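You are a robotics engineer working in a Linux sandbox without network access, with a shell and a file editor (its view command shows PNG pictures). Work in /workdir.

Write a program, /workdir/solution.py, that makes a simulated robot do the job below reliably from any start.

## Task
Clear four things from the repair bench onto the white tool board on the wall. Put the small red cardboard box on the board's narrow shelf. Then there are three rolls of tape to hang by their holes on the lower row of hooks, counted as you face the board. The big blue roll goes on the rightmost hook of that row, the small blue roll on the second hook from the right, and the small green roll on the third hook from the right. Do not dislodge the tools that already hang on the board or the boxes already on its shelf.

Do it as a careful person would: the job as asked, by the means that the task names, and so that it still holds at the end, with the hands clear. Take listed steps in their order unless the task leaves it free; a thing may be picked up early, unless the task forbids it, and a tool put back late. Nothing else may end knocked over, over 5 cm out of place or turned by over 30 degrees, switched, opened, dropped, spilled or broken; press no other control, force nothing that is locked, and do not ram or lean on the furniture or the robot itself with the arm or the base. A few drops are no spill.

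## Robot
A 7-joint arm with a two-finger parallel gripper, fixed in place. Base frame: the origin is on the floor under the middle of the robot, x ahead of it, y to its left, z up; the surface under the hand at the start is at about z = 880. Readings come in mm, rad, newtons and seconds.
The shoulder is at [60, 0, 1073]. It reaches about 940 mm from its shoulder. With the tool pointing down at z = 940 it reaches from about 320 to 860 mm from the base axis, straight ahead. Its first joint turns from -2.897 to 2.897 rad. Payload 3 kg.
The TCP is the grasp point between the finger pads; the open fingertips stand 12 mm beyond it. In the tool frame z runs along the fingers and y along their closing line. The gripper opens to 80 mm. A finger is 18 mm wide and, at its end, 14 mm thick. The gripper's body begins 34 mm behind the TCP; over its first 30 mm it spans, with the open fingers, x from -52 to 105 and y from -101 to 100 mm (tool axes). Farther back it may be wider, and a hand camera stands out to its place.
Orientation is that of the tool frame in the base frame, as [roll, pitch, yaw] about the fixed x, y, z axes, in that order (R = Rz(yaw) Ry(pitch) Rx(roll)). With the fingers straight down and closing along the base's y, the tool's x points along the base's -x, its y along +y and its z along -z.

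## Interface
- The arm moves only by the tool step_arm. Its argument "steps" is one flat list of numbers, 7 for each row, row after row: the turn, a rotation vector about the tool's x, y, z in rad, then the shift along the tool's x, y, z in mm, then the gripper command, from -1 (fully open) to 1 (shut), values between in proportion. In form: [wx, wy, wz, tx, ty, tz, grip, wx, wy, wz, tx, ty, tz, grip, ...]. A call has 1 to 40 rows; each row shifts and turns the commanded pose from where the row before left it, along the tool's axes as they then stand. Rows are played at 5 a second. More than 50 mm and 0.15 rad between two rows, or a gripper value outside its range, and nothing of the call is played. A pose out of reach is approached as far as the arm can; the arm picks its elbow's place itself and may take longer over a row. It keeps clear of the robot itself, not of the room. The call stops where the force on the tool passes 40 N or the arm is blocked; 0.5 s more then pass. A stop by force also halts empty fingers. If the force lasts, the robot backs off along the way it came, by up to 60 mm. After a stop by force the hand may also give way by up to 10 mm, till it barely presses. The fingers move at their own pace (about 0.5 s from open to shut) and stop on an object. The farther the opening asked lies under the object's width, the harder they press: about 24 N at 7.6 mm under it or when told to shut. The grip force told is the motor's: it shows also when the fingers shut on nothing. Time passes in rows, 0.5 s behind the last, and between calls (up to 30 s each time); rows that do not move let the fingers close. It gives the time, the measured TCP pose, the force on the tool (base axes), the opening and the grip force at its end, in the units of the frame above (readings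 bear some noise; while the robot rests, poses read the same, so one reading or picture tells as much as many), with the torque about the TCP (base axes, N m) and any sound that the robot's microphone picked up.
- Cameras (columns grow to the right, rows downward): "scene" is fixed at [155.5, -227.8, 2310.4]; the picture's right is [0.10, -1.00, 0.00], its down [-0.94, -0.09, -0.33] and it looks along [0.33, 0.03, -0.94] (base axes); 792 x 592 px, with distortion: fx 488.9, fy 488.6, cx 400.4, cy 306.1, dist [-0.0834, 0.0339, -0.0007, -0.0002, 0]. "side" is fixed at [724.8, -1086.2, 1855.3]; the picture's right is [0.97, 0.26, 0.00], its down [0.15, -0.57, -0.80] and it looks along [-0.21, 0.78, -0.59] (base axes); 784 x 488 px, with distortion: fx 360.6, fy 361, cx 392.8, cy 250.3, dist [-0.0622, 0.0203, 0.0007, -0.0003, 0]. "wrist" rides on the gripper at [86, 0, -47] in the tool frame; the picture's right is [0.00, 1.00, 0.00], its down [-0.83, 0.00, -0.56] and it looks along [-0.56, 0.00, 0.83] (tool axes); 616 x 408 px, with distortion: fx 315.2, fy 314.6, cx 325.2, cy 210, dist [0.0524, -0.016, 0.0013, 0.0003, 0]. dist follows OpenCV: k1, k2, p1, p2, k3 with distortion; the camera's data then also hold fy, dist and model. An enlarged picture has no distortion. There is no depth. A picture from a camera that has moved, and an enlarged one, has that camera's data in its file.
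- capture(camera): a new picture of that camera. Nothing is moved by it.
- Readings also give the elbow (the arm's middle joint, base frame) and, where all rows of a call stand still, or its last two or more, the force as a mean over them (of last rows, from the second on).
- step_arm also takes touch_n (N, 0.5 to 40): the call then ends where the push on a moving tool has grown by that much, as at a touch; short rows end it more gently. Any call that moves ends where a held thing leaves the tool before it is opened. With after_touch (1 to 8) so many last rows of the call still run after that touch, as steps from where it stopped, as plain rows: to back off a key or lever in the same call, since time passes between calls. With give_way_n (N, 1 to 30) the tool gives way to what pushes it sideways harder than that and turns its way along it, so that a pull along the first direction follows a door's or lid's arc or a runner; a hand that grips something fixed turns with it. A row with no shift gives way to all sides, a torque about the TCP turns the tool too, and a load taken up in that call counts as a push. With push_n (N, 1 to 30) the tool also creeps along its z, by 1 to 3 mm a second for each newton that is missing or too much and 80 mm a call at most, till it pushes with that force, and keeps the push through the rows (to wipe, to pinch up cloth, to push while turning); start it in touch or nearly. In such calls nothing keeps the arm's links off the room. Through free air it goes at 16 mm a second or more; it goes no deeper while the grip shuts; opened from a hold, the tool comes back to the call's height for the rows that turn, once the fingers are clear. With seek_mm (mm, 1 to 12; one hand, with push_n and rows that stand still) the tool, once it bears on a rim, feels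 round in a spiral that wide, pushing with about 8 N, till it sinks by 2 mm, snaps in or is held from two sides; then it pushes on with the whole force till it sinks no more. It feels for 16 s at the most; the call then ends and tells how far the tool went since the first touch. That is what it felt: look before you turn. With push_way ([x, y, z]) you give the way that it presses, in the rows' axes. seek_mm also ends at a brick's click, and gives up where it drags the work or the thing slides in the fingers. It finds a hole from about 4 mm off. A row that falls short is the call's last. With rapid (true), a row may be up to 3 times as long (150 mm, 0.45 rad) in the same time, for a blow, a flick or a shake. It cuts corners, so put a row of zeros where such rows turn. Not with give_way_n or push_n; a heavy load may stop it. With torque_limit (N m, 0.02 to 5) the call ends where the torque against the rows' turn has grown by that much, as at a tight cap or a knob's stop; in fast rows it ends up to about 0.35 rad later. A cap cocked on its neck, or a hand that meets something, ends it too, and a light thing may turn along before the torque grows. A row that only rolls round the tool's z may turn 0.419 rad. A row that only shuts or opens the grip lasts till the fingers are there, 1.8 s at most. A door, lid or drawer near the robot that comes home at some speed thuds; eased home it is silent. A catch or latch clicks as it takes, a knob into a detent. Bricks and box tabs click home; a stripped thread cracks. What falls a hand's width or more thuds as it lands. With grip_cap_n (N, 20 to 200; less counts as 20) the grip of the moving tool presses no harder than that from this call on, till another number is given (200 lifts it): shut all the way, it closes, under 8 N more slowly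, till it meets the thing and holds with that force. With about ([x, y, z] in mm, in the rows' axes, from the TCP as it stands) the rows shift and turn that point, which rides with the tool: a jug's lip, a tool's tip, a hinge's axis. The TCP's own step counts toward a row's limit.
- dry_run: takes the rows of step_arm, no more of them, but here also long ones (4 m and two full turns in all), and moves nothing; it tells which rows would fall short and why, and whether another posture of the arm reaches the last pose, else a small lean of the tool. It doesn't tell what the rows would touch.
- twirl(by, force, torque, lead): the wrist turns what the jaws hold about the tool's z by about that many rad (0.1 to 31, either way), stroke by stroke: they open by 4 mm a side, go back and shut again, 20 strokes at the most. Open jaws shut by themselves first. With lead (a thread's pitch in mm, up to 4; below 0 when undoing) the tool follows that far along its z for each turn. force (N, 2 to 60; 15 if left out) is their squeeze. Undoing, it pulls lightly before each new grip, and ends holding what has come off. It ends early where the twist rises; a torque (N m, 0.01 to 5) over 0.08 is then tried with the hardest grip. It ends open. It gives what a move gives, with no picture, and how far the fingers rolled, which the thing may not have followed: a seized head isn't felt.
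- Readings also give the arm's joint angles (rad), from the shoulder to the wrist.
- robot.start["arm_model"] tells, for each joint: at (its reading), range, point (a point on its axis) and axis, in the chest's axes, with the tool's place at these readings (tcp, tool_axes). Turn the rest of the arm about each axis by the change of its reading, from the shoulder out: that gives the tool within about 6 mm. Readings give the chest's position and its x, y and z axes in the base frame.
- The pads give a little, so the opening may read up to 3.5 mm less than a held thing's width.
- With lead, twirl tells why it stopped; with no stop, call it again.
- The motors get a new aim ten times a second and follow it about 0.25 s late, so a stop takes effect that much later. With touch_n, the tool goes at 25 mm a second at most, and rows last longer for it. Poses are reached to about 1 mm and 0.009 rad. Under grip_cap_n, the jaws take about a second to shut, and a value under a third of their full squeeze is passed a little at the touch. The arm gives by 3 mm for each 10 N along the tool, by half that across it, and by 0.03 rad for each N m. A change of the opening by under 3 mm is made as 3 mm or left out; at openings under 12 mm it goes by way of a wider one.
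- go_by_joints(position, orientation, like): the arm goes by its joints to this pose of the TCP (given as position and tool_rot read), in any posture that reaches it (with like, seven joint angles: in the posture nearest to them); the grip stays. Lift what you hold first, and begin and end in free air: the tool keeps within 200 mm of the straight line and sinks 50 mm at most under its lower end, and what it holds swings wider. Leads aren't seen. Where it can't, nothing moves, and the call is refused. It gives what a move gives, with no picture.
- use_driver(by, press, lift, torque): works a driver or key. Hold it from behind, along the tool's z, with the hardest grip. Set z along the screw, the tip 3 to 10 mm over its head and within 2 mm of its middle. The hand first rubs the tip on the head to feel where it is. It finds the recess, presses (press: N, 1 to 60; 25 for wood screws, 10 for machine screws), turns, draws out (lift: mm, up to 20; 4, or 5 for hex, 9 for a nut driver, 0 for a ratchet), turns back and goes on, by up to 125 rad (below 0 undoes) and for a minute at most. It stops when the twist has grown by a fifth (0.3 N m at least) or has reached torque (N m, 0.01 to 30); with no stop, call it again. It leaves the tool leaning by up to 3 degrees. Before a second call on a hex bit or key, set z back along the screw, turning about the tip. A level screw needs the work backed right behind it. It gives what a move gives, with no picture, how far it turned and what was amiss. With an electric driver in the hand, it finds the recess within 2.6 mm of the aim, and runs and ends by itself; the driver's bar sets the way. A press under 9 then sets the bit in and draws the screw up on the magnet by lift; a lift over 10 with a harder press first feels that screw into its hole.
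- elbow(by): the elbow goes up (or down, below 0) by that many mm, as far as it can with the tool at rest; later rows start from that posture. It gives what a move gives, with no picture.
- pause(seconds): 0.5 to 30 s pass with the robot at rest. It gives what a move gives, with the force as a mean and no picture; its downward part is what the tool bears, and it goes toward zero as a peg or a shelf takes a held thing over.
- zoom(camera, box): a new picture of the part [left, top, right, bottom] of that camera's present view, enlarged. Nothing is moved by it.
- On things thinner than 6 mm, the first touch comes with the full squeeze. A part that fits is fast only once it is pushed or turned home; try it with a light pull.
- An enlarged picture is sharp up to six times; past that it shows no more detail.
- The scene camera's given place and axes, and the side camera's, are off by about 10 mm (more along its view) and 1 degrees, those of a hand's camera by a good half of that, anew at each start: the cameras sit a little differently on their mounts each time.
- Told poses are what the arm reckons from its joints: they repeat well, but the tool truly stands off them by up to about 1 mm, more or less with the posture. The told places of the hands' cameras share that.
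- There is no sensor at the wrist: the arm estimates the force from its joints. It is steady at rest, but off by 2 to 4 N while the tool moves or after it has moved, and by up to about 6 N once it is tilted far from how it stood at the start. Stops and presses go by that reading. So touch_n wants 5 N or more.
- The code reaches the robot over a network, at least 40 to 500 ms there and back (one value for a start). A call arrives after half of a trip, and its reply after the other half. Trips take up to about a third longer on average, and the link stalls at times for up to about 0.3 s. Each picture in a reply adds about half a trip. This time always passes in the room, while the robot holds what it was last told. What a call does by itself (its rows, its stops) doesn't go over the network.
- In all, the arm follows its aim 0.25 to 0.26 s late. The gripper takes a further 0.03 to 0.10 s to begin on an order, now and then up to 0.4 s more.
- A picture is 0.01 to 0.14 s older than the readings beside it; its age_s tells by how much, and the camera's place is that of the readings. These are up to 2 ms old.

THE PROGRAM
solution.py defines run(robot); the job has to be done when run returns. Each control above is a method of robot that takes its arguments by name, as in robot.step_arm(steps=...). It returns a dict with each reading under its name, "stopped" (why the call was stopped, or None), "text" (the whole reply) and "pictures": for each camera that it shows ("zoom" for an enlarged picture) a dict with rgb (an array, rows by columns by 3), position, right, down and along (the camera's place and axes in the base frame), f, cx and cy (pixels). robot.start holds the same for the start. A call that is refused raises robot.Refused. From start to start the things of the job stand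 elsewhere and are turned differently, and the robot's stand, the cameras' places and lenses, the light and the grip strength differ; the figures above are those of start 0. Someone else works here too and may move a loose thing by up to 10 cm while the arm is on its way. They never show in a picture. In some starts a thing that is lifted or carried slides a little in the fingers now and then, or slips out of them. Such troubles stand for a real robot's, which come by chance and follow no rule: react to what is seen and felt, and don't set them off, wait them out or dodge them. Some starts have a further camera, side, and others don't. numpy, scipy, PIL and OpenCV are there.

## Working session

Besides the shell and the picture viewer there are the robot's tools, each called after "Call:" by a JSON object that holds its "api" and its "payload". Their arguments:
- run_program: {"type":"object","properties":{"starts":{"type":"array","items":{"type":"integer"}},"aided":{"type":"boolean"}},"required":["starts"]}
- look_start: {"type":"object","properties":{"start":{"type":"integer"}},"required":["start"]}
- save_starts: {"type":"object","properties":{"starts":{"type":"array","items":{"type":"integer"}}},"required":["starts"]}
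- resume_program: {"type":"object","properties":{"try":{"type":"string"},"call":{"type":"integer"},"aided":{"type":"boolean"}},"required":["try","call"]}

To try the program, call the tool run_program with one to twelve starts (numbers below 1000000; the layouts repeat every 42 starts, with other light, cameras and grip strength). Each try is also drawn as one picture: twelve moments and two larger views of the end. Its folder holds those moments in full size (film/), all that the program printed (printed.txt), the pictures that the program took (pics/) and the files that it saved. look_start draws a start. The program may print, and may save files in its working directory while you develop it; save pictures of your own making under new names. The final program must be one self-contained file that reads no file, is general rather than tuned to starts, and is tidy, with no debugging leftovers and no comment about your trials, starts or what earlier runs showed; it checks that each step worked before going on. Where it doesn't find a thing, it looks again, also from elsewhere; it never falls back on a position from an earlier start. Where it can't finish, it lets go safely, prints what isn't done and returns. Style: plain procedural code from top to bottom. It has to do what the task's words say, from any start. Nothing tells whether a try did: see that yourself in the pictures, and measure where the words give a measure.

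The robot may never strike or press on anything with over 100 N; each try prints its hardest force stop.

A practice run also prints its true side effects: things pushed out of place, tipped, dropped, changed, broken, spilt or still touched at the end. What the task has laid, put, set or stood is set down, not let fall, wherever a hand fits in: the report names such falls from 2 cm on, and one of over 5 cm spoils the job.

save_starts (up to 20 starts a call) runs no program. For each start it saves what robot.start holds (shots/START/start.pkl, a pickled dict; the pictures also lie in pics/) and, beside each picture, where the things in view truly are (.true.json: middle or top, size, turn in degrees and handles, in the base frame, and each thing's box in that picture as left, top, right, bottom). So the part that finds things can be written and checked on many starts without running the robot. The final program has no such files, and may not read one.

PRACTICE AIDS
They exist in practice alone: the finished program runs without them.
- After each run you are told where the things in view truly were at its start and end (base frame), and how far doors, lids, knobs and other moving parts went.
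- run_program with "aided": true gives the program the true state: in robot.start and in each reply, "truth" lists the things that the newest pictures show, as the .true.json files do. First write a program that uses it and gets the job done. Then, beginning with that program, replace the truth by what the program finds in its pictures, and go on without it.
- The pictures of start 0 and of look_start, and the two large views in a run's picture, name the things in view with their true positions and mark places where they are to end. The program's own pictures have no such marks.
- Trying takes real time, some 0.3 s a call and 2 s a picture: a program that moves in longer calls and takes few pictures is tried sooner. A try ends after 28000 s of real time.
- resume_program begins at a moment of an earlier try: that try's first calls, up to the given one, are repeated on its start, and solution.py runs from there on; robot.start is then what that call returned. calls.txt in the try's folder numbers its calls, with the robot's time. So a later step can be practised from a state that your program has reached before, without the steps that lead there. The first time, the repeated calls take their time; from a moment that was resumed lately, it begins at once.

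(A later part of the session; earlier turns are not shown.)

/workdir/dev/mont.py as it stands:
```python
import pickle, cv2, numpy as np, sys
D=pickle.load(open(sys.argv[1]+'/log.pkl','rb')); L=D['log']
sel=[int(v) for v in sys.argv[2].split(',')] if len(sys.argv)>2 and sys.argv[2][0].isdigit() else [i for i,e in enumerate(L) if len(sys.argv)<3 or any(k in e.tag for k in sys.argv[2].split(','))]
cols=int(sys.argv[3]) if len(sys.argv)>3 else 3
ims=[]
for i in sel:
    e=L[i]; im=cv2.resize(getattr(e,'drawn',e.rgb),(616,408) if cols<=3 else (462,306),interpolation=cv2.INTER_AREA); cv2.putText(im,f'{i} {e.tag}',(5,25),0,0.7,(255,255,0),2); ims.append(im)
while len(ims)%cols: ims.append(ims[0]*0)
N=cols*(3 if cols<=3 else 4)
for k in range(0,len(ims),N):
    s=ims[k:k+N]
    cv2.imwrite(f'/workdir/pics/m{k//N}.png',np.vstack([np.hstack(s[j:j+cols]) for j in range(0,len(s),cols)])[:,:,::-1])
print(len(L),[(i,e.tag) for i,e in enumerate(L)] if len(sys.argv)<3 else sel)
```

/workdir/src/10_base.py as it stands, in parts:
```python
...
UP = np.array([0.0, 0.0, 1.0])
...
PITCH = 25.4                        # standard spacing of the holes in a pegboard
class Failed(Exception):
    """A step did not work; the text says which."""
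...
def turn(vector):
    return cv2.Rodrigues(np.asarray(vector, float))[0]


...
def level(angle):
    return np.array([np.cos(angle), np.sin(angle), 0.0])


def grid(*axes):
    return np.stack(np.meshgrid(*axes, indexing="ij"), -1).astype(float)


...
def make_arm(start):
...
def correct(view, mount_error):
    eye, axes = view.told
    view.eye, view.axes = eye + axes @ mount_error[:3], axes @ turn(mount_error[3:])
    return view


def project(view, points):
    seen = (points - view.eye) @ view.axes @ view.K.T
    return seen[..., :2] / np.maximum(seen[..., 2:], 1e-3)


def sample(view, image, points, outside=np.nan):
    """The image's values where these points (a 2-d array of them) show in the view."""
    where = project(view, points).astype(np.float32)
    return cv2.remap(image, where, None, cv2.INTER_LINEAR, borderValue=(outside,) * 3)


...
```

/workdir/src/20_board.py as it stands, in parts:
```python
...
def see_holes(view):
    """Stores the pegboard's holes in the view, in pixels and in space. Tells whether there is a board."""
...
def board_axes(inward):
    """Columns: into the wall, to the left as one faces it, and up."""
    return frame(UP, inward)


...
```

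Call:
{"api": "run_program", "payload": {"starts": [0,7,57,60], "aided": true}}

```text
start 0: the program ran to its end; ended at 68 s after 56 calls; force stops 0; side effects: none; picture: runs/012_start0/film.png
truly, at the start (base frame, mm): fret wire box middle [402.0, -438.0, 900.0], turned -152.0 degrees; tool board shelf top [827.0, -20.0, 1308.0], turned -90.0 degrees; insulating tape middle [290.0, -330.0, 889.0], turned 90.0 degrees; bottom second tool board hook top [826.0, 94.0, 1503.0], turned -90.0 degrees; insulating tape middle [290.0, -440.0, 889.0], turned 90.0 degrees; bottom third tool board hook top [826.0, -134.0, 1503.0], turned -90.0 degrees; masking tape middle [330.0, -640.0, 892.0], turned 90.0 degrees; bottom right tool board hook top [819.0, -388.0, 1503.0], turned -90.0 degrees; screw box middle [827.0, 32.0, 1330.0], turned -87.0 degrees; sleeving box middle [827.0, 130.0, 1323.0], turned -89.0 degrees; screw box middle [827.0, -40.0, 1330.0], turned -93.0 degrees; low e tuning peg middle [520.0, -75.0, 979.0], turned to -0.0 degrees (shut 0.0, open 360.0); a string tuning peg middle [520.0, -115.0, 979.0], turned to -0.0 degrees (shut 0.0, open 360.0); low e guitar string middle [483.0, 270.0, 999.0], turned to 0.0 degrees (shut -1.0, open 1.0); a guitar string middle [474.0, 270.0, 999.0], turned to 0.0 degrees (shut -1.0, open 1.0); d guitar string middle [465.0, 270.0, 999.0], turned to 0.0 degrees (shut -1.0, open 1.0)
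truly, at the end (base frame, mm): fret wire box middle [402.0, -438.0, 900.0], turned -152.0 degrees; tool board shelf top [827.0, -20.0, 1308.0], turned -90.0 degrees; insulating tape middle [290.0, -330.0, 889.0], turned 90.0 degrees; bottom second tool board hook top [826.0, 94.0, 1503.0], turned -90.0 degrees; insulating tape middle [290.0, -440.0, 889.0], turned 90.0 degrees; bottom third tool board hook top [826.0, -134.0, 1503.0], turned -90.0 degrees; masking tape middle [330.0, -640.0, 892.0], turned 90.0 degrees; bottom right tool board hook top [819.0, -388.0, 1503.0], turned -90.0 degrees; clamped jack plug middle [500.0, -567.0, 921.0], turned -90.0 degrees; soldering station middle [573.0, -360.0, 922.0], turned -90.0 degrees; soldering iron middle [568.0, -297.0, 929.0], turned 0.0 degrees; valve heater switch middle [346.0, -800.0, 972.0], turned to -18.0 degrees (shut -18.0, open 18.0); pentode valve middle [526.0, -720.0, 912.0], turned -90.0 degrees; soldering iron cord middle [467.0, -262.0, 886.0]; solder spool middle [670.0, -570.0, 920.0], turned to -0.0 degrees (shut 0.0, open 360.0); triode valve middle [570.0, -720.0, 912.0], turned -90.0 degrees
truly, parts that move: low e tuning peg turns from 0 (shut) to 360 (open) degrees: -0 at the start, -0 to -0 on the way, -0 at the end; a string tuning peg turns from 0 (shut) to 360 (open) degrees: -0 at the start, -0 to -0 on the way, -0 at the end; low e guitar string turns from -1 (shut) to 1 (open) degrees: 0 at the start, 0 to 0 on the way, 0 at the end; a guitar string turns from -1 (shut) to 1 (open) degrees: 0 at the start, 0 to 0 on the way, 0 at the end; d guitar string turns from -1 (shut) to 1 (open) degrees: 0 at the start, 0 to 0 on the way, 0 at the end; d string tuning peg turns from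 0 (shut) to 360 (open) degrees: -0 at the start, -0 to -0 on the way, -0 at the end; high e tuning peg turns from 0 (shut) to 360 (open) degrees: 0 at the start, 0 to 0 on the way, 0 at the end; g string tuning peg turns from 0 (shut) to 360 (open) degrees: 0 at the start, 0 to 0 on the way, 0 at the end
0 True 538 [ 0.29 -0.61  0.14  2.25 -1.15  0.86  1.4 ]
  travel [ 525.  -62. 1386.] True [-0.12 -0.72 -0.01  2.52  0.    0.05 -0.01] gap 339 low -32
0 True 535 [-0.12 -0.72 -0.01  2.52  0.    0.05 -0.01]
  travel [ 523. -249. 1385.] True [-0.52 -0.47 -0.12  2.14  1.23  0.85 -1.46] gap 347 low -33
0 True 615 [-0.52 -0.47 -0.12  2.14  1.23  0.85 -1.46]
0 True 509 [-0.61 -0.02 -0.12  0.96  0.59  1.67 -0.7 ]
0 True 454 [-0.13 -0.18 -0.01  1.06  0.01  1.57 -0.02]
0 True 472 [ 0.44 -0.22  0.06  1.18 -0.58  1.63  0.72]
0 True 426 [-1.57 -1.1   0.74  1.78 -2.46 -0.57  1.68]
[ 0.31 -0.44  0.07  1.94 -0.6   1.68 -1.18]
[-0.36 -0.45  0.04  1.96 -0.61  1.62 -1.24]
[-1.01 -0.38  0.02  1.9  -0.62  1.58 -1.28]
161.50640654563904

start 7: the program ran to its end; ended at 72 s after 59 calls; force stops 0; side effects: none; picture: runs/012_start7/film.png
truly, at the start (base frame, mm): fret wire box middle [377.0, 221.0, 900.0], turned 16.0 degrees; tool board shelf top [457.0, 783.0, 1308.0], turned -45.0 degrees; insulating tape middle [297.0, 184.0, 889.0], turned 135.0 degrees; bottom second tool board hook top [376.0, 863.0, 1503.0], turned -45.0 degrees; insulating tape middle [375.0, 106.0, 889.0], turned 135.0 degrees; bottom third tool board hook top [537.0, 701.0, 1503.0], turned -45.0 degrees; masking tape middle [544.0, -7.0, 892.0], turned 135.0 degrees; bottom right tool board hook top [712.0, 517.0, 1503.0], turned -45.0 degrees; valve heater switch middle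 [669.0, -109.0, 972.0], turned to -18.0 degrees (shut -18.0, open 18.0); valve type dial middle [728.0, -170.0, 969.0], turned to -50.0 degrees (shut -50.0, open 50.0); solvent dish middle [628.0, -192.0, 889.0], turned -45.0 degrees; valve test button middle [799.0, -240.0, 963.0], slid to -0.0 (shut 0.0, open 3.0); valve tester middle [778.0, -141.0, 927.0], turned -45.0 degrees
truly, at the end (base frame, mm): fret wire box middle [377.0, 221.0, 900.0], turned 16.0 degrees; tool board shelf top [457.0, 783.0, 1308.0], turned -45.0 degrees; insulating tape middle [297.0, 184.0, 889.0], turned 135.0 degrees; bottom second tool board hook top [376.0, 863.0, 1503.0], turned -45.0 degrees; insulating tape middle [375.0, 106.0, 889.0], turned 135.0 degrees; bottom third tool board hook top [537.0, 701.0, 1503.0], turned -45.0 degrees; masking tape middle [544.0, -7.0, 892.0], turned 135.0 degrees; bottom right tool board hook top [712.0, 517.0, 1503.0], turned -45.0 degrees; clamped jack plug middle [613.0, 164.0, 921.0], turned -45.0 degrees; iron temperature knob middle [492.0, 308.0, 915.0], turned to -0.0 degrees (shut -135.0, open 135.0); valve heater switch middle [669.0, -109.0, 972.0], turned to -18.0 degrees (shut -18.0, open 18.0); pentode valve middle [740.0, 75.0, 912.0], turned -45.0 degrees; soldering station middle [518.0, 362.0, 922.0], turned -45.0 degrees; triode valve middle [771.0, 106.0, 912.0], turned -45.0 degrees; soldering iron middle [470.0, 404.0, 929.0], turned 45.0 degrees; solder spool middle [735.0, 283.0, 920.0], turned to -0.0 degrees (shut 0.0, open 360.0)
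truly, parts that move: valve heater switch turns from -18 (shut) to 18 (open) degrees: -18 at the start, -18 to -18 on the way, -18 at the end; valve type dial turns from -50 (shut) to 50 (open) degrees: -50 at the start, -50 to -50 on the way, -50 at the end; valve test button slides from 0 (shut) to 3 (open) mm: -0 at the start, -0 to -0 on the way, -0 at the end; low e tuning peg turns from 0 (shut) to 360 (open) degrees: -0 at the start, -0 to -0 on the way, -0 at the end; a string tuning peg turns from 0 (shut) to 360 (open) degrees: -0 at the start, -0 to -0 on the way, -0 at the end; d string tuning peg turns from 0 (shut) to 360 (open) degrees: -0 at the start, -0 to -0 on the way, -0 at the end; high e tuning peg turns from 0 (shut) to 360 (open) degrees: 0 at the start, 0 to 0 on the way, 0 at the end; g string tuning peg turns from 0 (shut) to 360 (open) degrees: 0 at the start, 0 to 0 on the way, 0 at the end
0 True 479 [ 1.19 -0.33  0.12  2.   -1.22  0.79  1.42]
  travel [ 409.  401. 1397.] True [ 0.87 -0.52 -0.01  2.35  0.03  0.01 -0.04] gap 346 low -30
0 True 514 [ 0.87 -0.52 -0.01  2.35  0.03  0.01 -0.04]
  travel [ 539.  266. 1395.] True [ 0.45 -0.4  -0.08  2.07  1.21  0.82 -1.41] gap 341 low -32
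0 True 642 [ 0.45 -0.4  -0.08  2.07  1.21  0.82 -1.41]
0 True 569 [ 0.38  0.09 -0.11  0.78  0.59  1.69 -0.63]
1 True 436 [ 0.66 -0.1   0.17  1.01  0.03  1.48 -0.01]
1 True 443 [ 0.88  0.    0.51  0.98 -0.56  1.55  0.66]
0 True 414 [ 0.69 -0.49  0.3   2.07 -1.48  0.7   0.06]
[ 1.18 -0.33  0.09  1.83 -0.6   1.73 -1.11]
[ 0.54 -0.42  0.06  1.92 -0.61  1.7  -1.15]
[-0.16 -0.46  0.06  1.96 -0.6   1.64 -1.22]
167.56752681732178

start 57: the program ran to its end; ended at 75 s after 59 calls; force stops 0; side effects: none; picture: runs/012_start57/film.png
truly, at the start (base frame, mm): fret wire box middle [348.0, 183.0, 900.0], turned -12.0 degrees; tool board shelf top [457.0, 712.0, 1308.0], turned -45.0 degrees; insulating tape middle [296.0, 111.0, 889.0], turned 134.0 degrees; bottom second tool board hook top [376.0, 792.0, 1503.0], turned -45.0 degrees; insulating tape middle [375.0, 35.0, 889.0], turned 135.0 degrees; bottom third tool board hook top [537.0, 630.0, 1503.0], turned -45.0 degrees; masking tape middle [544.0, -78.0, 892.0], turned 135.0 degrees; bottom right tool board hook top [712.0, 446.0, 1503.0], turned -45.0 degrees; spare knob middle [894.0, 191.0, 1212.0], turned -23.0 degrees; boxed valve middle [879.0, 207.0, 1480.0], turned -45.0 degrees; spare knob middle [920.0, 165.0, 1212.0], turned -73.0 degrees; spare knob middle [920.0, 218.0, 1212.0], turned 169.0 degrees; boxed valve middle [901.0, 185.0, 1480.0], turned -45.0 degrees; soldering station switch middle [528.0, 198.0, 917.0], turned to -18.0 degrees (shut -18.0, open 18.0); boxed valve middle [922.0, 162.0, 1480.0], turned -45.0 degrees; spare knob middle [946.0, 192.0, 1212.0], turned -116.0 degrees
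truly, at the end (base frame, mm): fret wire box middle [348.0, 183.0, 900.0], turned -12.0 degrees; tool board shelf top [457.0, 712.0, 1308.0], turned -45.0 degrees; insulating tape middle [296.0, 111.0, 889.0], turned 134.0 degrees; bottom second tool board hook top [376.0, 792.0, 1503.0], turned -45.0 degrees; insulating tape middle [375.0, 35.0, 889.0], turned 135.0 degrees; bottom third tool board hook top [537.0, 630.0, 1503.0], turned -45.0 degrees; masking tape middle [544.0, -78.0, 892.0], turned 135.0 degrees; bottom right tool board hook top [712.0, 446.0, 1503.0], turned -45.0 degrees; clamped jack plug middle [613.0, 94.0, 921.0], turned -45.0 degrees; soldering station switch middle [528.0, 198.0, 917.0], turned to -18.0 degrees (shut -18.0, open 18.0); iron temperature knob middle [492.0, 237.0, 915.0], turned to -0.0 degrees (shut -135.0, open 135.0); valve heater switch middle [669.0, -179.0, 972.0], turned to -18.0 degrees (shut -18.0, open 18.0); pentode valve middle [740.0, 4.0, 912.0], turned -45.0 degrees; soldering station middle [518.0, 292.0, 922.0], turned -45.0 degrees; triode valve middle [771.0, 35.0, 912.0], turned -45.0 degrees; soldering iron middle [470.0, 333.0, 929.0], turned 45.0 degrees
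truly, parts that move: soldering station switch turns from -18 (shut) to 18 (open) degrees: -18 at the start, -18 to -18 on the way, -18 at the end; low e tuning peg turns from 0 (shut) to 360 (open) degrees: -0 at the start, -0 to -0 on the way, -0 at the end; a string tuning peg turns from 0 (shut) to 360 (open) degrees: -0 at the start, -0 to -0 on the way, -0 at the end; d string tuning peg turns from 0 (shut) to 360 (open) degrees: -0 at the start, -0 to -0 on the way, -0 at the end; high e tuning peg turns from 0 (shut) to 360 (open) degrees: 0 at the start, 0 to 0 on the way, 0 at the end; g string tuning peg turns from 0 (shut) to 360 (open) degrees: 0 at the start, 0 to 0 on the way, 0 at the end; b string tuning peg turns from 0 (shut) to 360 (open) degrees: 0 at the start, 0 to 0 on the way, 0 at the end; iron temperature knob turns from -135 (shut) to 135 (open) degrees: -0 at the start, -0 to -0 on the way, -0 at the end
0 True 472 [ 1.19 -0.47  0.14  2.12 -1.2   0.83  1.43]
  travel [ 392.  358. 1395.] True [ 0.82 -0.66  0.    2.46  0.01  0.05 -0.  ] gap 344 low -32
0 True 501 [ 0.82 -0.66  0.    2.46  0.01  0.05 -0.  ]
  travel [ 522.  223. 1394.] True [ 0.4  -0.51 -0.11  2.15  1.19  0.85 -1.41] gap 342 low -32
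0 True 650 [ 0.4  -0.51 -0.11  2.15  1.19  0.85 -1.41]
0 True 548 [ 0.28 -0.06 -0.07  0.97  0.58  1.67 -0.68]
0 True 418 [ 0.51 -0.06  0.29  0.86  0.02  1.65 -0.  ]
0 True 418 [ 0.8   0.02  0.64  0.88 -0.61  1.7   0.68]
0 True 415 [ 0.66 -0.63  0.3   2.18 -1.43  0.68  0.04]
[ 1.18 -0.33  0.08  1.83 -0.6   1.73 -1.11]
[ 0.53 -0.43  0.06  1.93 -0.6   1.7  -1.15]
[-0.16 -0.45  0.06  1.96 -0.61  1.64 -1.22]
172.50417828559875

start 60: the program ran to its end; ended at 92 s after 56 calls; force stops 0; side effects: none; picture: runs/012_start60/film.png
truly, at the start (base frame, mm): fret wire box middle [316.0, -330.0, 900.0], turned -33.0 degrees; insulating tape middle [290.0, -130.0, 889.0], turned 90.0 degrees; bottom second tool board hook top [826.0, 294.0, 1503.0], turned -90.0 degrees; insulating tape middle [290.0, -240.0, 889.0], turned 90.0 degrees; bottom third tool board hook top [826.0, 66.0, 1503.0], turned -90.0 degrees; masking tape middle [330.0, -440.0, 892.0], turned 90.0 degrees; bottom right tool board hook top [819.0, -188.0, 1503.0], turned -90.0 degrees; screw box middle [827.0, 160.0, 1330.0], turned -93.0 degrees; d string tuning peg middle [520.0, 45.0, 979.0], turned to -0.0 degrees (shut 0.0, open 360.0); a string tuning peg middle [520.0, 85.0, 979.0], turned to -0.0 degrees (shut 0.0, open 360.0); low e tuning peg middle [520.0, 125.0, 979.0], turned to -0.0 degrees (shut 0.0, open 360.0); screw box middle [827.0, 232.0, 1330.0], turned -87.0 degrees; g string tuning peg middle [400.0, 45.0, 979.0], turned to 0.0 degrees (shut 0.0, open 360.0); soldering iron middle [568.0, -97.0, 929.0], turned 0.0 degrees; b string tuning peg middle [400.0, 85.0, 979.0], turned to 0.0 degrees (shut 0.0, open 360.0); nut driver middle [855.0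, -11.0, 1599.0], turned -165.0 degrees
truly, at the end (base frame, mm): fret wire box middle [316.0, -330.0, 900.0], turned -33.0 degrees; insulating tape middle [290.0, -130.0, 889.0], turned 90.0 degrees; bottom second tool board hook top [826.0, 294.0, 1503.0], turned -90.0 degrees; insulating tape middle [290.0, -240.0, 889.0], turned 90.0 degrees; bottom third tool board hook top [826.0, 66.0, 1503.0], turned -90.0 degrees; masking tape middle [330.0, -440.0, 892.0], turned 90.0 degrees; bottom right tool board hook top [819.0, -188.0, 1503.0], turned -90.0 degrees; clamped jack plug middle [500.0, -367.0, 921.0], turned -90.0 degrees; iron temperature knob middle [516.0, -180.0, 915.0], turned to -0.0 degrees (shut -135.0, open 135.0); valve heater switch middle [346.0, -600.0, 972.0], turned to -18.0 degrees (shut -18.0, open 18.0); pentode valve middle [526.0, -520.0, 912.0], turned -90.0 degrees; soldering station middle [573.0, -160.0, 922.0], turned -90.0 degrees; triode valve middle [570.0, -520.0, 912.0], turned -90.0 degrees; soldering iron middle [568.0, -97.0, 929.0], turned 0.0 degrees; solder spool middle [670.0, -370.0, 920.0], turned to -0.0 degrees (shut 0.0, open 360.0); valve stand middle [570.0, -520.0, 890.0], turned -180.0 degrees
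truly, parts that move: d string tuning peg turns from 0 (shut) to 360 (open) degrees: -0 at the start, -0 to -0 on the way, -0 at the end; a string tuning peg turns from 0 (shut) to 360 (open) degrees: -0 at the start, -0 to -0 on the way, -0 at the end; low e tuning peg turns from 0 (shut) to 360 (open) degrees: -0 at the start, -0 to -0 on the way, -0 at the end; g string tuning peg turns from 0 (shut) to 360 (open) degrees: 0 at the start, 0 to 0 on the way, 0 at the end; b string tuning peg turns from 0 (shut) to 360 (open) degrees: 0 at the start, 0 to 0 on the way, 0 at the end; high e tuning peg turns from 0 (shut) to 360 (open) degrees: 0 at the start, 0 to 0 on the way, 0 at the end; soldering station switch turns from -18 (shut) to 18 (open) degrees: -18 at the start, -18 to -18 on the way, -18 at the end; iron temperature knob turns from -135 (shut) to 135 (open) degrees: -0 at the start, -0 to -0 on the way, -0 at the end
0 True 488 [ 0.45 -0.57  0.12  2.22 -1.2   0.88  1.45]
  travel [ 515.    5. 1382.] True [ 0.02 -0.77 -0.    2.56  0.03  0.06 -0.03] gap 343 low -34
0 True 509 [ 0.02 -0.77 -0.    2.56  0.03  0.06 -0.03]
  travel [ 512. -182. 1381.] True [-0.42 -0.58 -0.13  2.24  1.19  0.88 -1.44] gap 342 low -33
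0 True 657 [-0.42 -0.58 -0.13  2.24  1.19  0.88 -1.44]
0 True 524 [-0.54 -0.18 -0.08  1.16  0.59  1.63 -0.74]
0 True 418 [ 0.01 -0.24  0.    1.14  0.    1.55  0.  ]
0 True 420 [ 0.62 -0.17  0.03  1.14 -0.6   1.64  0.75]
0 True 435 [-1.39 -1.12  0.72  1.81 -2.48 -0.58  1.69]
[ 0.33 -0.44  0.07  1.94 -0.6   1.69 -1.17]
[-0.35 -0.44  0.04  1.95 -0.61  1.63 -1.24]
[-1.   -0.39  0.02  1.91 -0.62  1.57 -1.28]
198.51108264923096
```

```bash
cd /workdir; python - <<'E'
import pickle,numpy as np
for r in ('012_start60',):
    D=pickle.load(open(f'/workdir/runs/{r}/log.pkl','rb'))
    for v in D['log'][8:]: print(v.tag,v.p.round(),v.q.round(2))
E
grep go_by runs/012_start60/calls.txt | tr '\n' ' ' | sed 's/ s go_by_joints/;/g'; python dev/mont.py runs/012_start57 3,4,5,6,7,8,9,10,11,12,13,14,15,16,17,18 4
```

```text
board [ 514.   50. 1444.] [-1.39 -1.12  0.72  1.81 -2.48 -0.58  1.69]
sweep [ 468.   45. 1334.] [ 0.33 -0.44  0.07  1.94 -0.6   1.69 -1.17]
sweep [ 409. -232. 1334.] [-0.35 -0.44  0.04  1.95 -0.61  1.63 -1.24]
sweep [ 202. -425. 1335.] [-1.   -0.39  0.02  1.91 -0.62  1.57 -1.28]
close fret wire box 316 -330 [ 450. -300. 1178.] [-0.48  0.08  0.13  1.78 -0.71  1.88 -1.25]
close fret wire box 316 -330 [ 348. -410. 1202.] [-0.72 -0.02 -0.1   1.74 -0.32  1.71 -1.62]
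close fret wire box 316 -330 [ 250. -328. 1207.] [-0.98 -0.5   0.01  2.2  -0.15  1.55 -0.93]
close fret wire box 316 -330 [ 364. -224. 1190.] [-0.37 -0.32  0.03  2.14 -0.52  1.8  -0.2 ]
close insulating tape 290 -130 [ 479.  -82. 1178.] [-0.11  0.04  0.21  1.84 -0.58  2.07 -1.36]
close insulating tape 290 -130 [ 425. -229. 1197.] [-0.34 -0.07 -0.04  1.82 -0.35  1.94 -1.66]
close insulating tape 290 -130 [ 302. -185. 1184.] [-0.52 -0.53  0.    2.27 -0.18  1.81 -0.93]
close insulating tape 290 -130 [ 364.  -48. 1166.] [ 0.07 -0.32  0.03  2.2  -0.36  2.01 -0.2 ]
close insulating tape 290 -240 [ 447. -215. 1170.] [-0.11  0.01 -0.09  1.89 -0.63  1.95 -1.29]
close insulating tape 290 -240 [ 357. -340. 1193.] [-0.63 -0.1  -0.05  1.85 -0.34  1.79 -1.64]
close insulating tape 290 -240 [ 252. -268. 1190.] [-0.88 -0.57  0.03  2.29 -0.15  1.66 -0.96]
close insulating tape 290 -240 [ 350. -152. 1173.] [-0.22 -0.38  0.03  2.23 -0.44  1.89 -0.18]
close masking tape 330 -440 [ 468. -427. 1170.] [-0.49  0.39 -0.08  1.4  -0.72  1.89 -1.38]
close masking tape 330 -440 [ 351. -523. 1193.] [-0.91  0.32 -0.04  1.31 -0.31  1.79 -1.67]
close masking tape 330 -440 [ 265. -430. 1200.] [-1.03 -0.19 -0.02  1.94 -0.16  1.52 -0.9 ]
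close masking tape 330 -440 [ 390. -340. 1181.] [-0.58 -0.05  0.02  1.88 -0.56  1.75 -0.26]
1 2.2; 3 4.3; 5 8.2; 7 12.1; 9 15.9; 11 19.6; 13 22.5; 15 25.5; 17 31.0; 19 37.0; 21 40.1; 23 43.2; 25 46.9; 27 50.1; 29 53.0; 31 56.0; 33 59.5; 35 61.9; 37 64.8; 39 67.8; 41 71.2; 43 73.8; 45 76.6; 47 79.6; 49 83.1; 51 85.7; 53 88.6; 55 91.3; 29 [3, 4, 5, 6, 7, 8, 9, 10, 11, 12, 13, 14, 15, 16, 17, 18]
```

View /workdir/pics/m0.png

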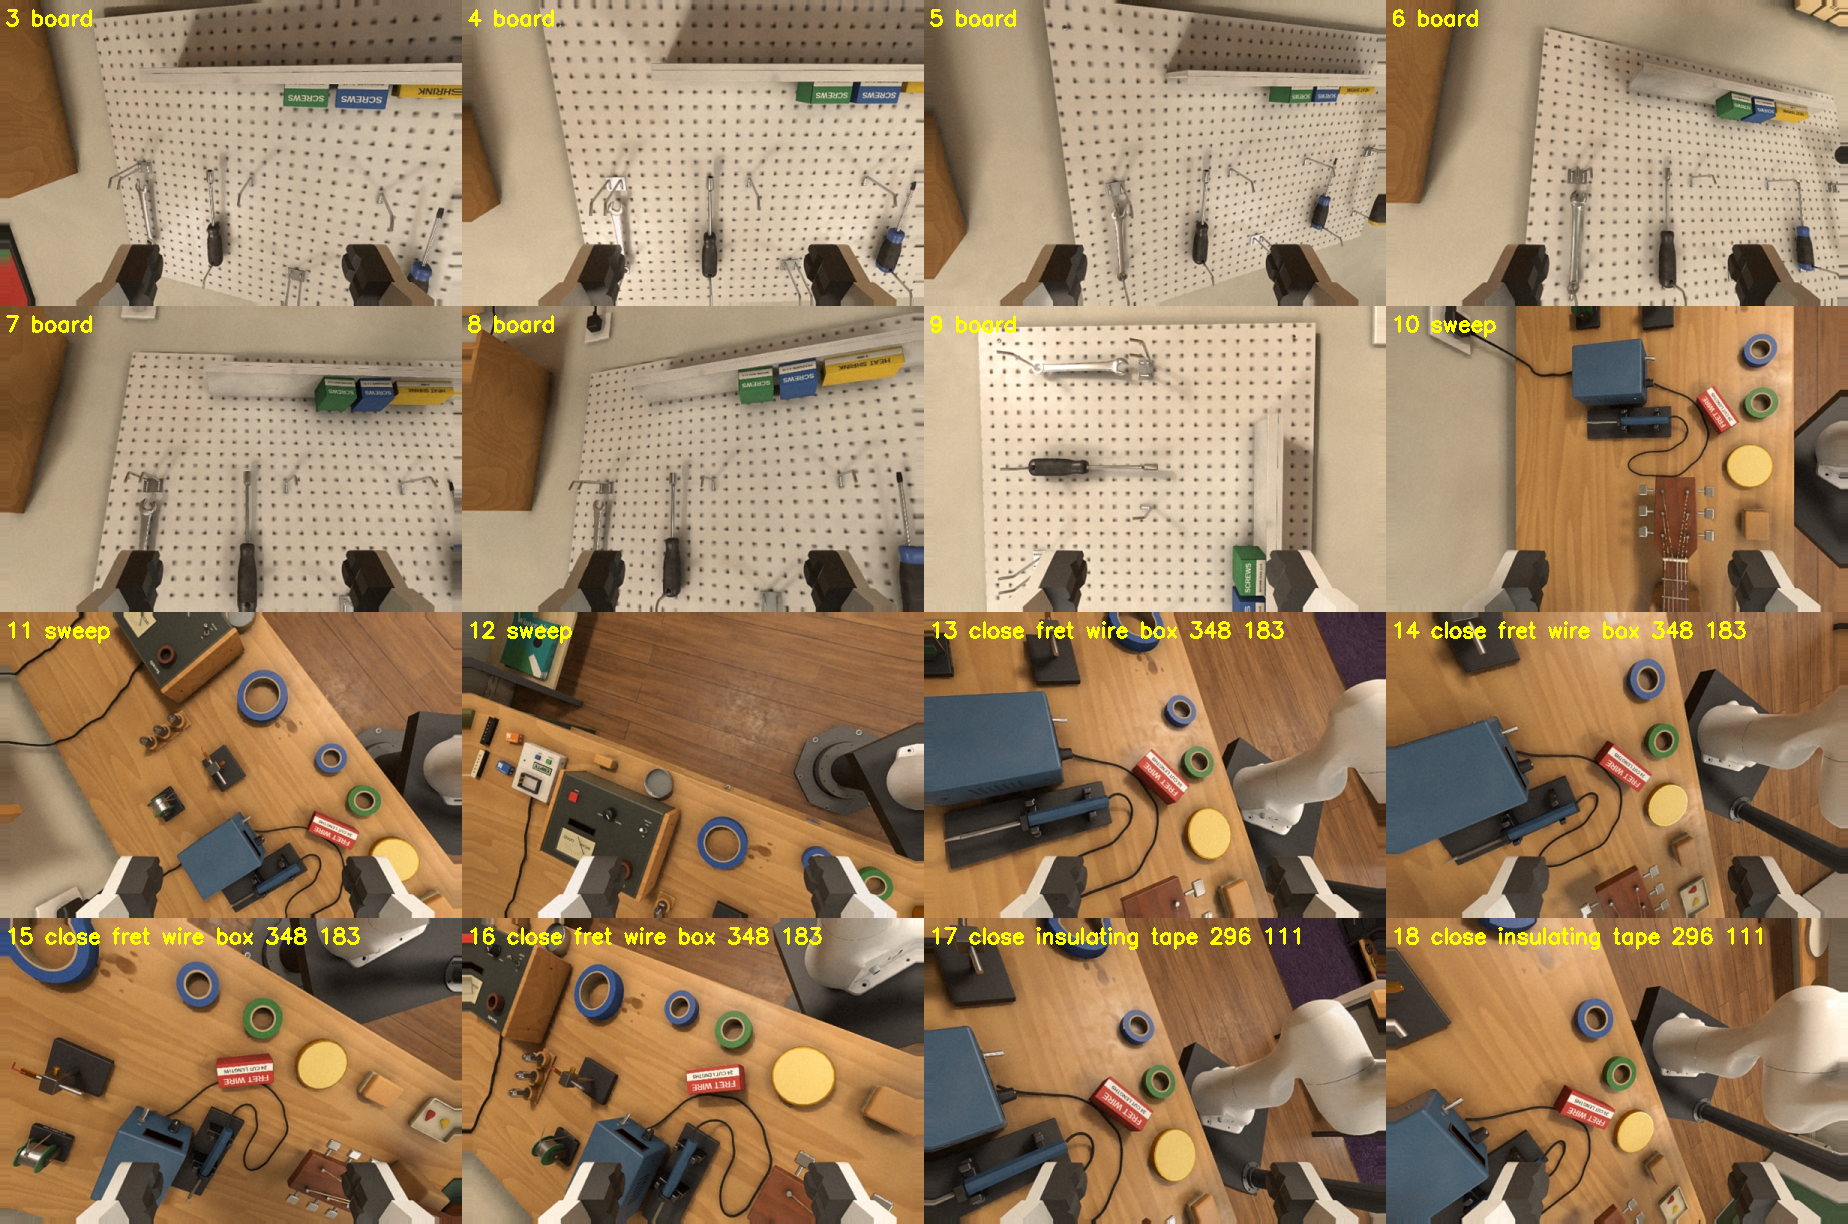

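```bash
cd /workdir; cat > src/21_cal.py <<'E'

def calibrate(s, views):
    """Fits the hand camera's mount and the board's pose to the holes seen in several views."""
    axes, origin = board_axes(views[0].inward), views[0].places[len(views[0].places) // 2]
    indices = []
    for view in views:
        place = (view.places - origin) @ axes[:, 1:] / PITCH
        middle = place[np.linalg.norm(place - place.mean(0), axis=1).argmin()]
        indices.append(np.round(place - middle) + np.round(middle))

    def holes(x, index):
        return origin + x[7:] + index * PITCH @ (turn(UP * x[6]) @ axes)[:, 1:].T

    def misfit(x):
        return np.concatenate([(project(correct(view, x[:6]), holes(x, index)) - view.holes).ravel()
                               for view, index in zip(views, indices)])

    fit = least_squares(misfit, np.zeros(10), loss="cauchy", f_scale=0.7, x_scale="jac")
    if np.median(np.abs(misfit(fit.x))) > 0.8:
        raise Failed("the views of the tool board do not agree")
    s.mount_error = fit.x[:6]
    axes = turn(UP * fit.x[6]) @ axes
    seen = holes(fit.x, np.vstack(indices)) @ axes
    low, high = np.percentile(seen, [0.5, 99.5], axis=0)
    s.board = SimpleNamespace(axes=axes, inward=axes[:, 0], left=axes[:, 1], face=low[0], low=low, high=high)

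E
cat > dev/off.py <<'E'
import sys, glob, pickle, time
for f in sorted(glob.glob('/workdir/src/[1-6]*.py')): exec(compile(open(f).read(), f, 'exec'))
np.set_printoptions(suppress=True, precision=2, linewidth=200)
def load(run, portrait=True):
    D = pickle.load(open(run + '/log.pkl', 'rb'))
    s = SimpleNamespace(arm=make_arm(D['start']), mount_error=np.zeros(6), board=None, L=D['log'], truth=list(D['truth'].values()))
    for v in s.L: correct(v, np.zeros(6))
    s.views = [v for v in s.L if v.tag in ('over', 'board')]
    if not portrait: s.views = s.views[:7]
    s.views = [v for v in s.views if see_holes(v)]
    calibrate(s, s.views)
    for v in s.L: correct(v, s.mount_error)
    h = [t for t in s.truth if t['name'] == 'bottom third tool board hook'][0]
    a = np.radians(h['yaw'] + 90); s.n = level(a); s.l = np.cross(UP, s.n); s.o = np.array([*h['top'][:2], 0]) + s.n + 114.3 * s.l
    s.T = lambda p: (np.asarray(p) - s.o) @ np.array([s.n, s.l, UP]).T
    s.TB = lambda p: s.T(np.asarray(p) @ s.board.axes.T)
    return s
def save(name, im): cv2.imwrite('/workdir/pics/' + name + '.png', im[..., ::-1] if im.ndim == 3 else im)
E
cat > dev/t2.py <<'E'
exec(open('/workdir/dev/off.py').read())
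for run in sorted(glob.glob('runs/012_*')):
    for p in (True, False):
        t=time.time(); s = load(run, p)
        print(run, p, s.mount_error[:3], np.degrees(s.mount_error[3:]), np.degrees(np.cross(s.n, s.board.inward)[2]).round(2), s.TB(s.board.low), s.TB(s.board.high), round(time.time()-t,1))
E
python dev/t2.py
```

```text
runs/012_start0 True [ 1.74 -5.65 -1.79] [ 0.18  0.56 -0.78] 0.02 [  43.8  -445.01 1212.97] [  51.95  443.95 1797.17] 0.8
runs/012_start0 False [ 1.87 -6.07 -1.74] [ 0.17  0.59 -0.78] 0.04 [  43.75 -444.67 1212.59] [  51.9   444.29 1796.79] 0.7
runs/012_start57 True [-4.18 -3.79 -6.  ] [-0.02  0.17 -0.  ] 0.02 [  48.8  -445.38 1212.59] [  50.72  418.22 1796.79] 0.8
runs/012_start57 False [-3.65 -3.76 -6.03] [-0.02  0.16 -0.  ] 0.02 [  48.76 -444.88 1212.6 ] [  50.68  418.72 1796.8 ] 0.7
runs/012_start60 True [-9.26 -1.55  9.06] [0.27 0.07 0.4 ] 0.08 [  48.73 -444.35 1212.47] [  48.24  419.25 1796.67] 0.8
runs/012_start60 False [-7.69 -1.57  9.04] [0.26 0.05 0.4 ] 0.07 [  48.62 -442.99 1212.53] [  48.13  420.61 1796.73] 0.7
runs/012_start7 True [ 3.45 -7.07  1.81] [-0.23 -0.03  0.18] 0.06 [  49.37 -444.25 1212.35] [  49.21  419.35 1796.55] 0.8
runs/012_start7 False [ 4.   -7.51  1.75] [-0.23 -0.05  0.18] 0.04 [  49.12 -443.89 1211.95] [  49.51  419.71 1796.15] 0.6
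```

```bash
cd /workdir; python - <<'E'
s=open('src/21_cal.py').read()
s=s.replace('''    axes = turn(UP * fit.x[6]) @ axes
    seen = holes(fit.x, np.vstack(indices)) @ axes
    low, high = np.percentile(seen, [0.5, 99.5], axis=0)
''','''    seen = holes(fit.x, np.vstack(indices))
    axes = turn(UP * fit.x[6]) @ axes
    low, high = np.percentile(seen @ axes, [0.5, 99.5], axis=0, method="nearest")
''')
open('src/21_cal.py','w').write(s)
E
cat > dev/t3.py <<'E'
exec(open('/workdir/dev/off.py').read())
def thin_things(board, view):
    grey = view.rgb.mean(2).astype(np.uint8)
    plain = cv2.medianBlur(grey, 21).astype(np.float32)
    contrast = np.abs(np.log((cv2.GaussianBlur(grey.astype(np.float32), (0, 0), 0.7) + 8) / (plain + 8)))
    pix = grid(np.arange(grey.shape[0]), np.arange(grey.shape[1]))[..., ::-1]
    rays = np.dstack([pix, np.ones(grey.shape)]) @ np.linalg.inv(view.K).T @ view.axes.T @ board.axes
    eye = view.eye @ board.axes
    on = eye + rays * ((board.face - eye[0]) / rays[..., :1])
    off = ((on - board.low)[..., 1:] / PITCH + 0.5) % 1 - 0.5
    hole = np.linalg.norm(off, axis=2) * PITCH < 6.5
    keep = (~hole).astype(np.float32)
    fill = cv2.GaussianBlur(contrast * keep, (0, 0), 2.5) / (cv2.GaussianBlur(keep, (0, 0), 2.5) + 1e-3)
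    e = np.where(hole, np.minimum(fill, contrast), contrast)
    e[int(0.82 * len(e)):] = np.nan
    return np.minimum(e, 0.25)
for run in sys.argv[1:]:
    s = load(run); b = s.board
    E = [thin_things(b, v) for v in s.views]
    ims=[np.nan_to_num(e)*1000 for e in E[1:7]]
    ls, zs = np.arange(b.low[1], b.high[1], 2), np.arange(b.low[2], b.high[2], 2)
    G = grid(zs, ls)
    per = []
    for v, e in zip(s.views, E):
        per.append(np.mean([sample(v, e, np.dstack([np.full(G.shape[:2], b.face - d), G[..., 1], G[..., 0]]) @ b.axes.T) for d in range(15, 66, 4)], axis=0))
    per = np.array(per); cnt = np.isfinite(per).sum(0)
    sc = np.where(cnt >= 3, np.sort(per, 0)[0] * 0.5 + np.sort(per, 0)[1] * 0.5, 0)
    big = cv2.resize(np.clip(sc[::-1, ::-1] * 1500, 0, 255), (616 * 3 // 2, 612))
    top = np.vstack([np.hstack(ims[:3]), np.hstack(ims[3:])])
    save('t3', np.vstack([top, np.hstack([big, big * 0])]))
    pk = np.argwhere((sc == ndimage.maximum_filter(sc, 7)) & (sc > 0.04))
    for i, j in sorted(pk, key=lambda k: -sc[tuple(k)])[:25]: print(s.TB([b.face, ls[j], zs[i]]), round(sc[i, j], 3), cnt[i, j])
E
python dev/t3.py runs/012_start57 2>&1 | grep -v Warn
```

```text
[ WARN:0@1.711] global loadsave.cpp:1063 imwrite_ Unsupported depth image for selected encoder is fallbacked to CV_8U.
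[  49.3  -195.38 1612.59] 0.16 8
[  49.24   16.62 1350.59] 0.154 7
[  49.28 -115.38 1500.59] 0.146 8
[  49.21  114.62 1498.59] 0.142 7
[  49.19  176.62 1636.59] 0.141 3
[  49.35 -347.38 1646.59] 0.14 3
[  49.19  182.62 1612.59] 0.137 5
[  49.22   68.62 1322.59] 0.135 7
[  49.31 -205.38 1646.59] 0.133 3
[  49.22   90.62 1322.59] 0.13 7
[  49.36 -379.38 1500.59] 0.129 8
[  49.23   56.62 1322.59] 0.126 7
[  49.3  -187.38 1488.59] 0.124 8
[  49.23   30.62 1326.59] 0.124 7
[  49.23   42.62 1322.59] 0.123 7
[  49.3  -181.38 1642.59] 0.121 3
[  49.35 -353.38 1632.59] 0.12 4
[  49.24    2.62 1322.59] 0.119 7
[  49.26  -49.38 1350.59] 0.106 8
[  49.36 -359.38 1554.59] 0.106 8
[  49.24   18.62 1326.59] 0.104 7
[  49.18  200.62 1292.59] 0.103 4
[  49.21   94.62 1336.59] 0.101 7
[  49.22   86.62 1344.59] 0.1 7
[  49.25  -35.38 1306.59] 0.1 7
```

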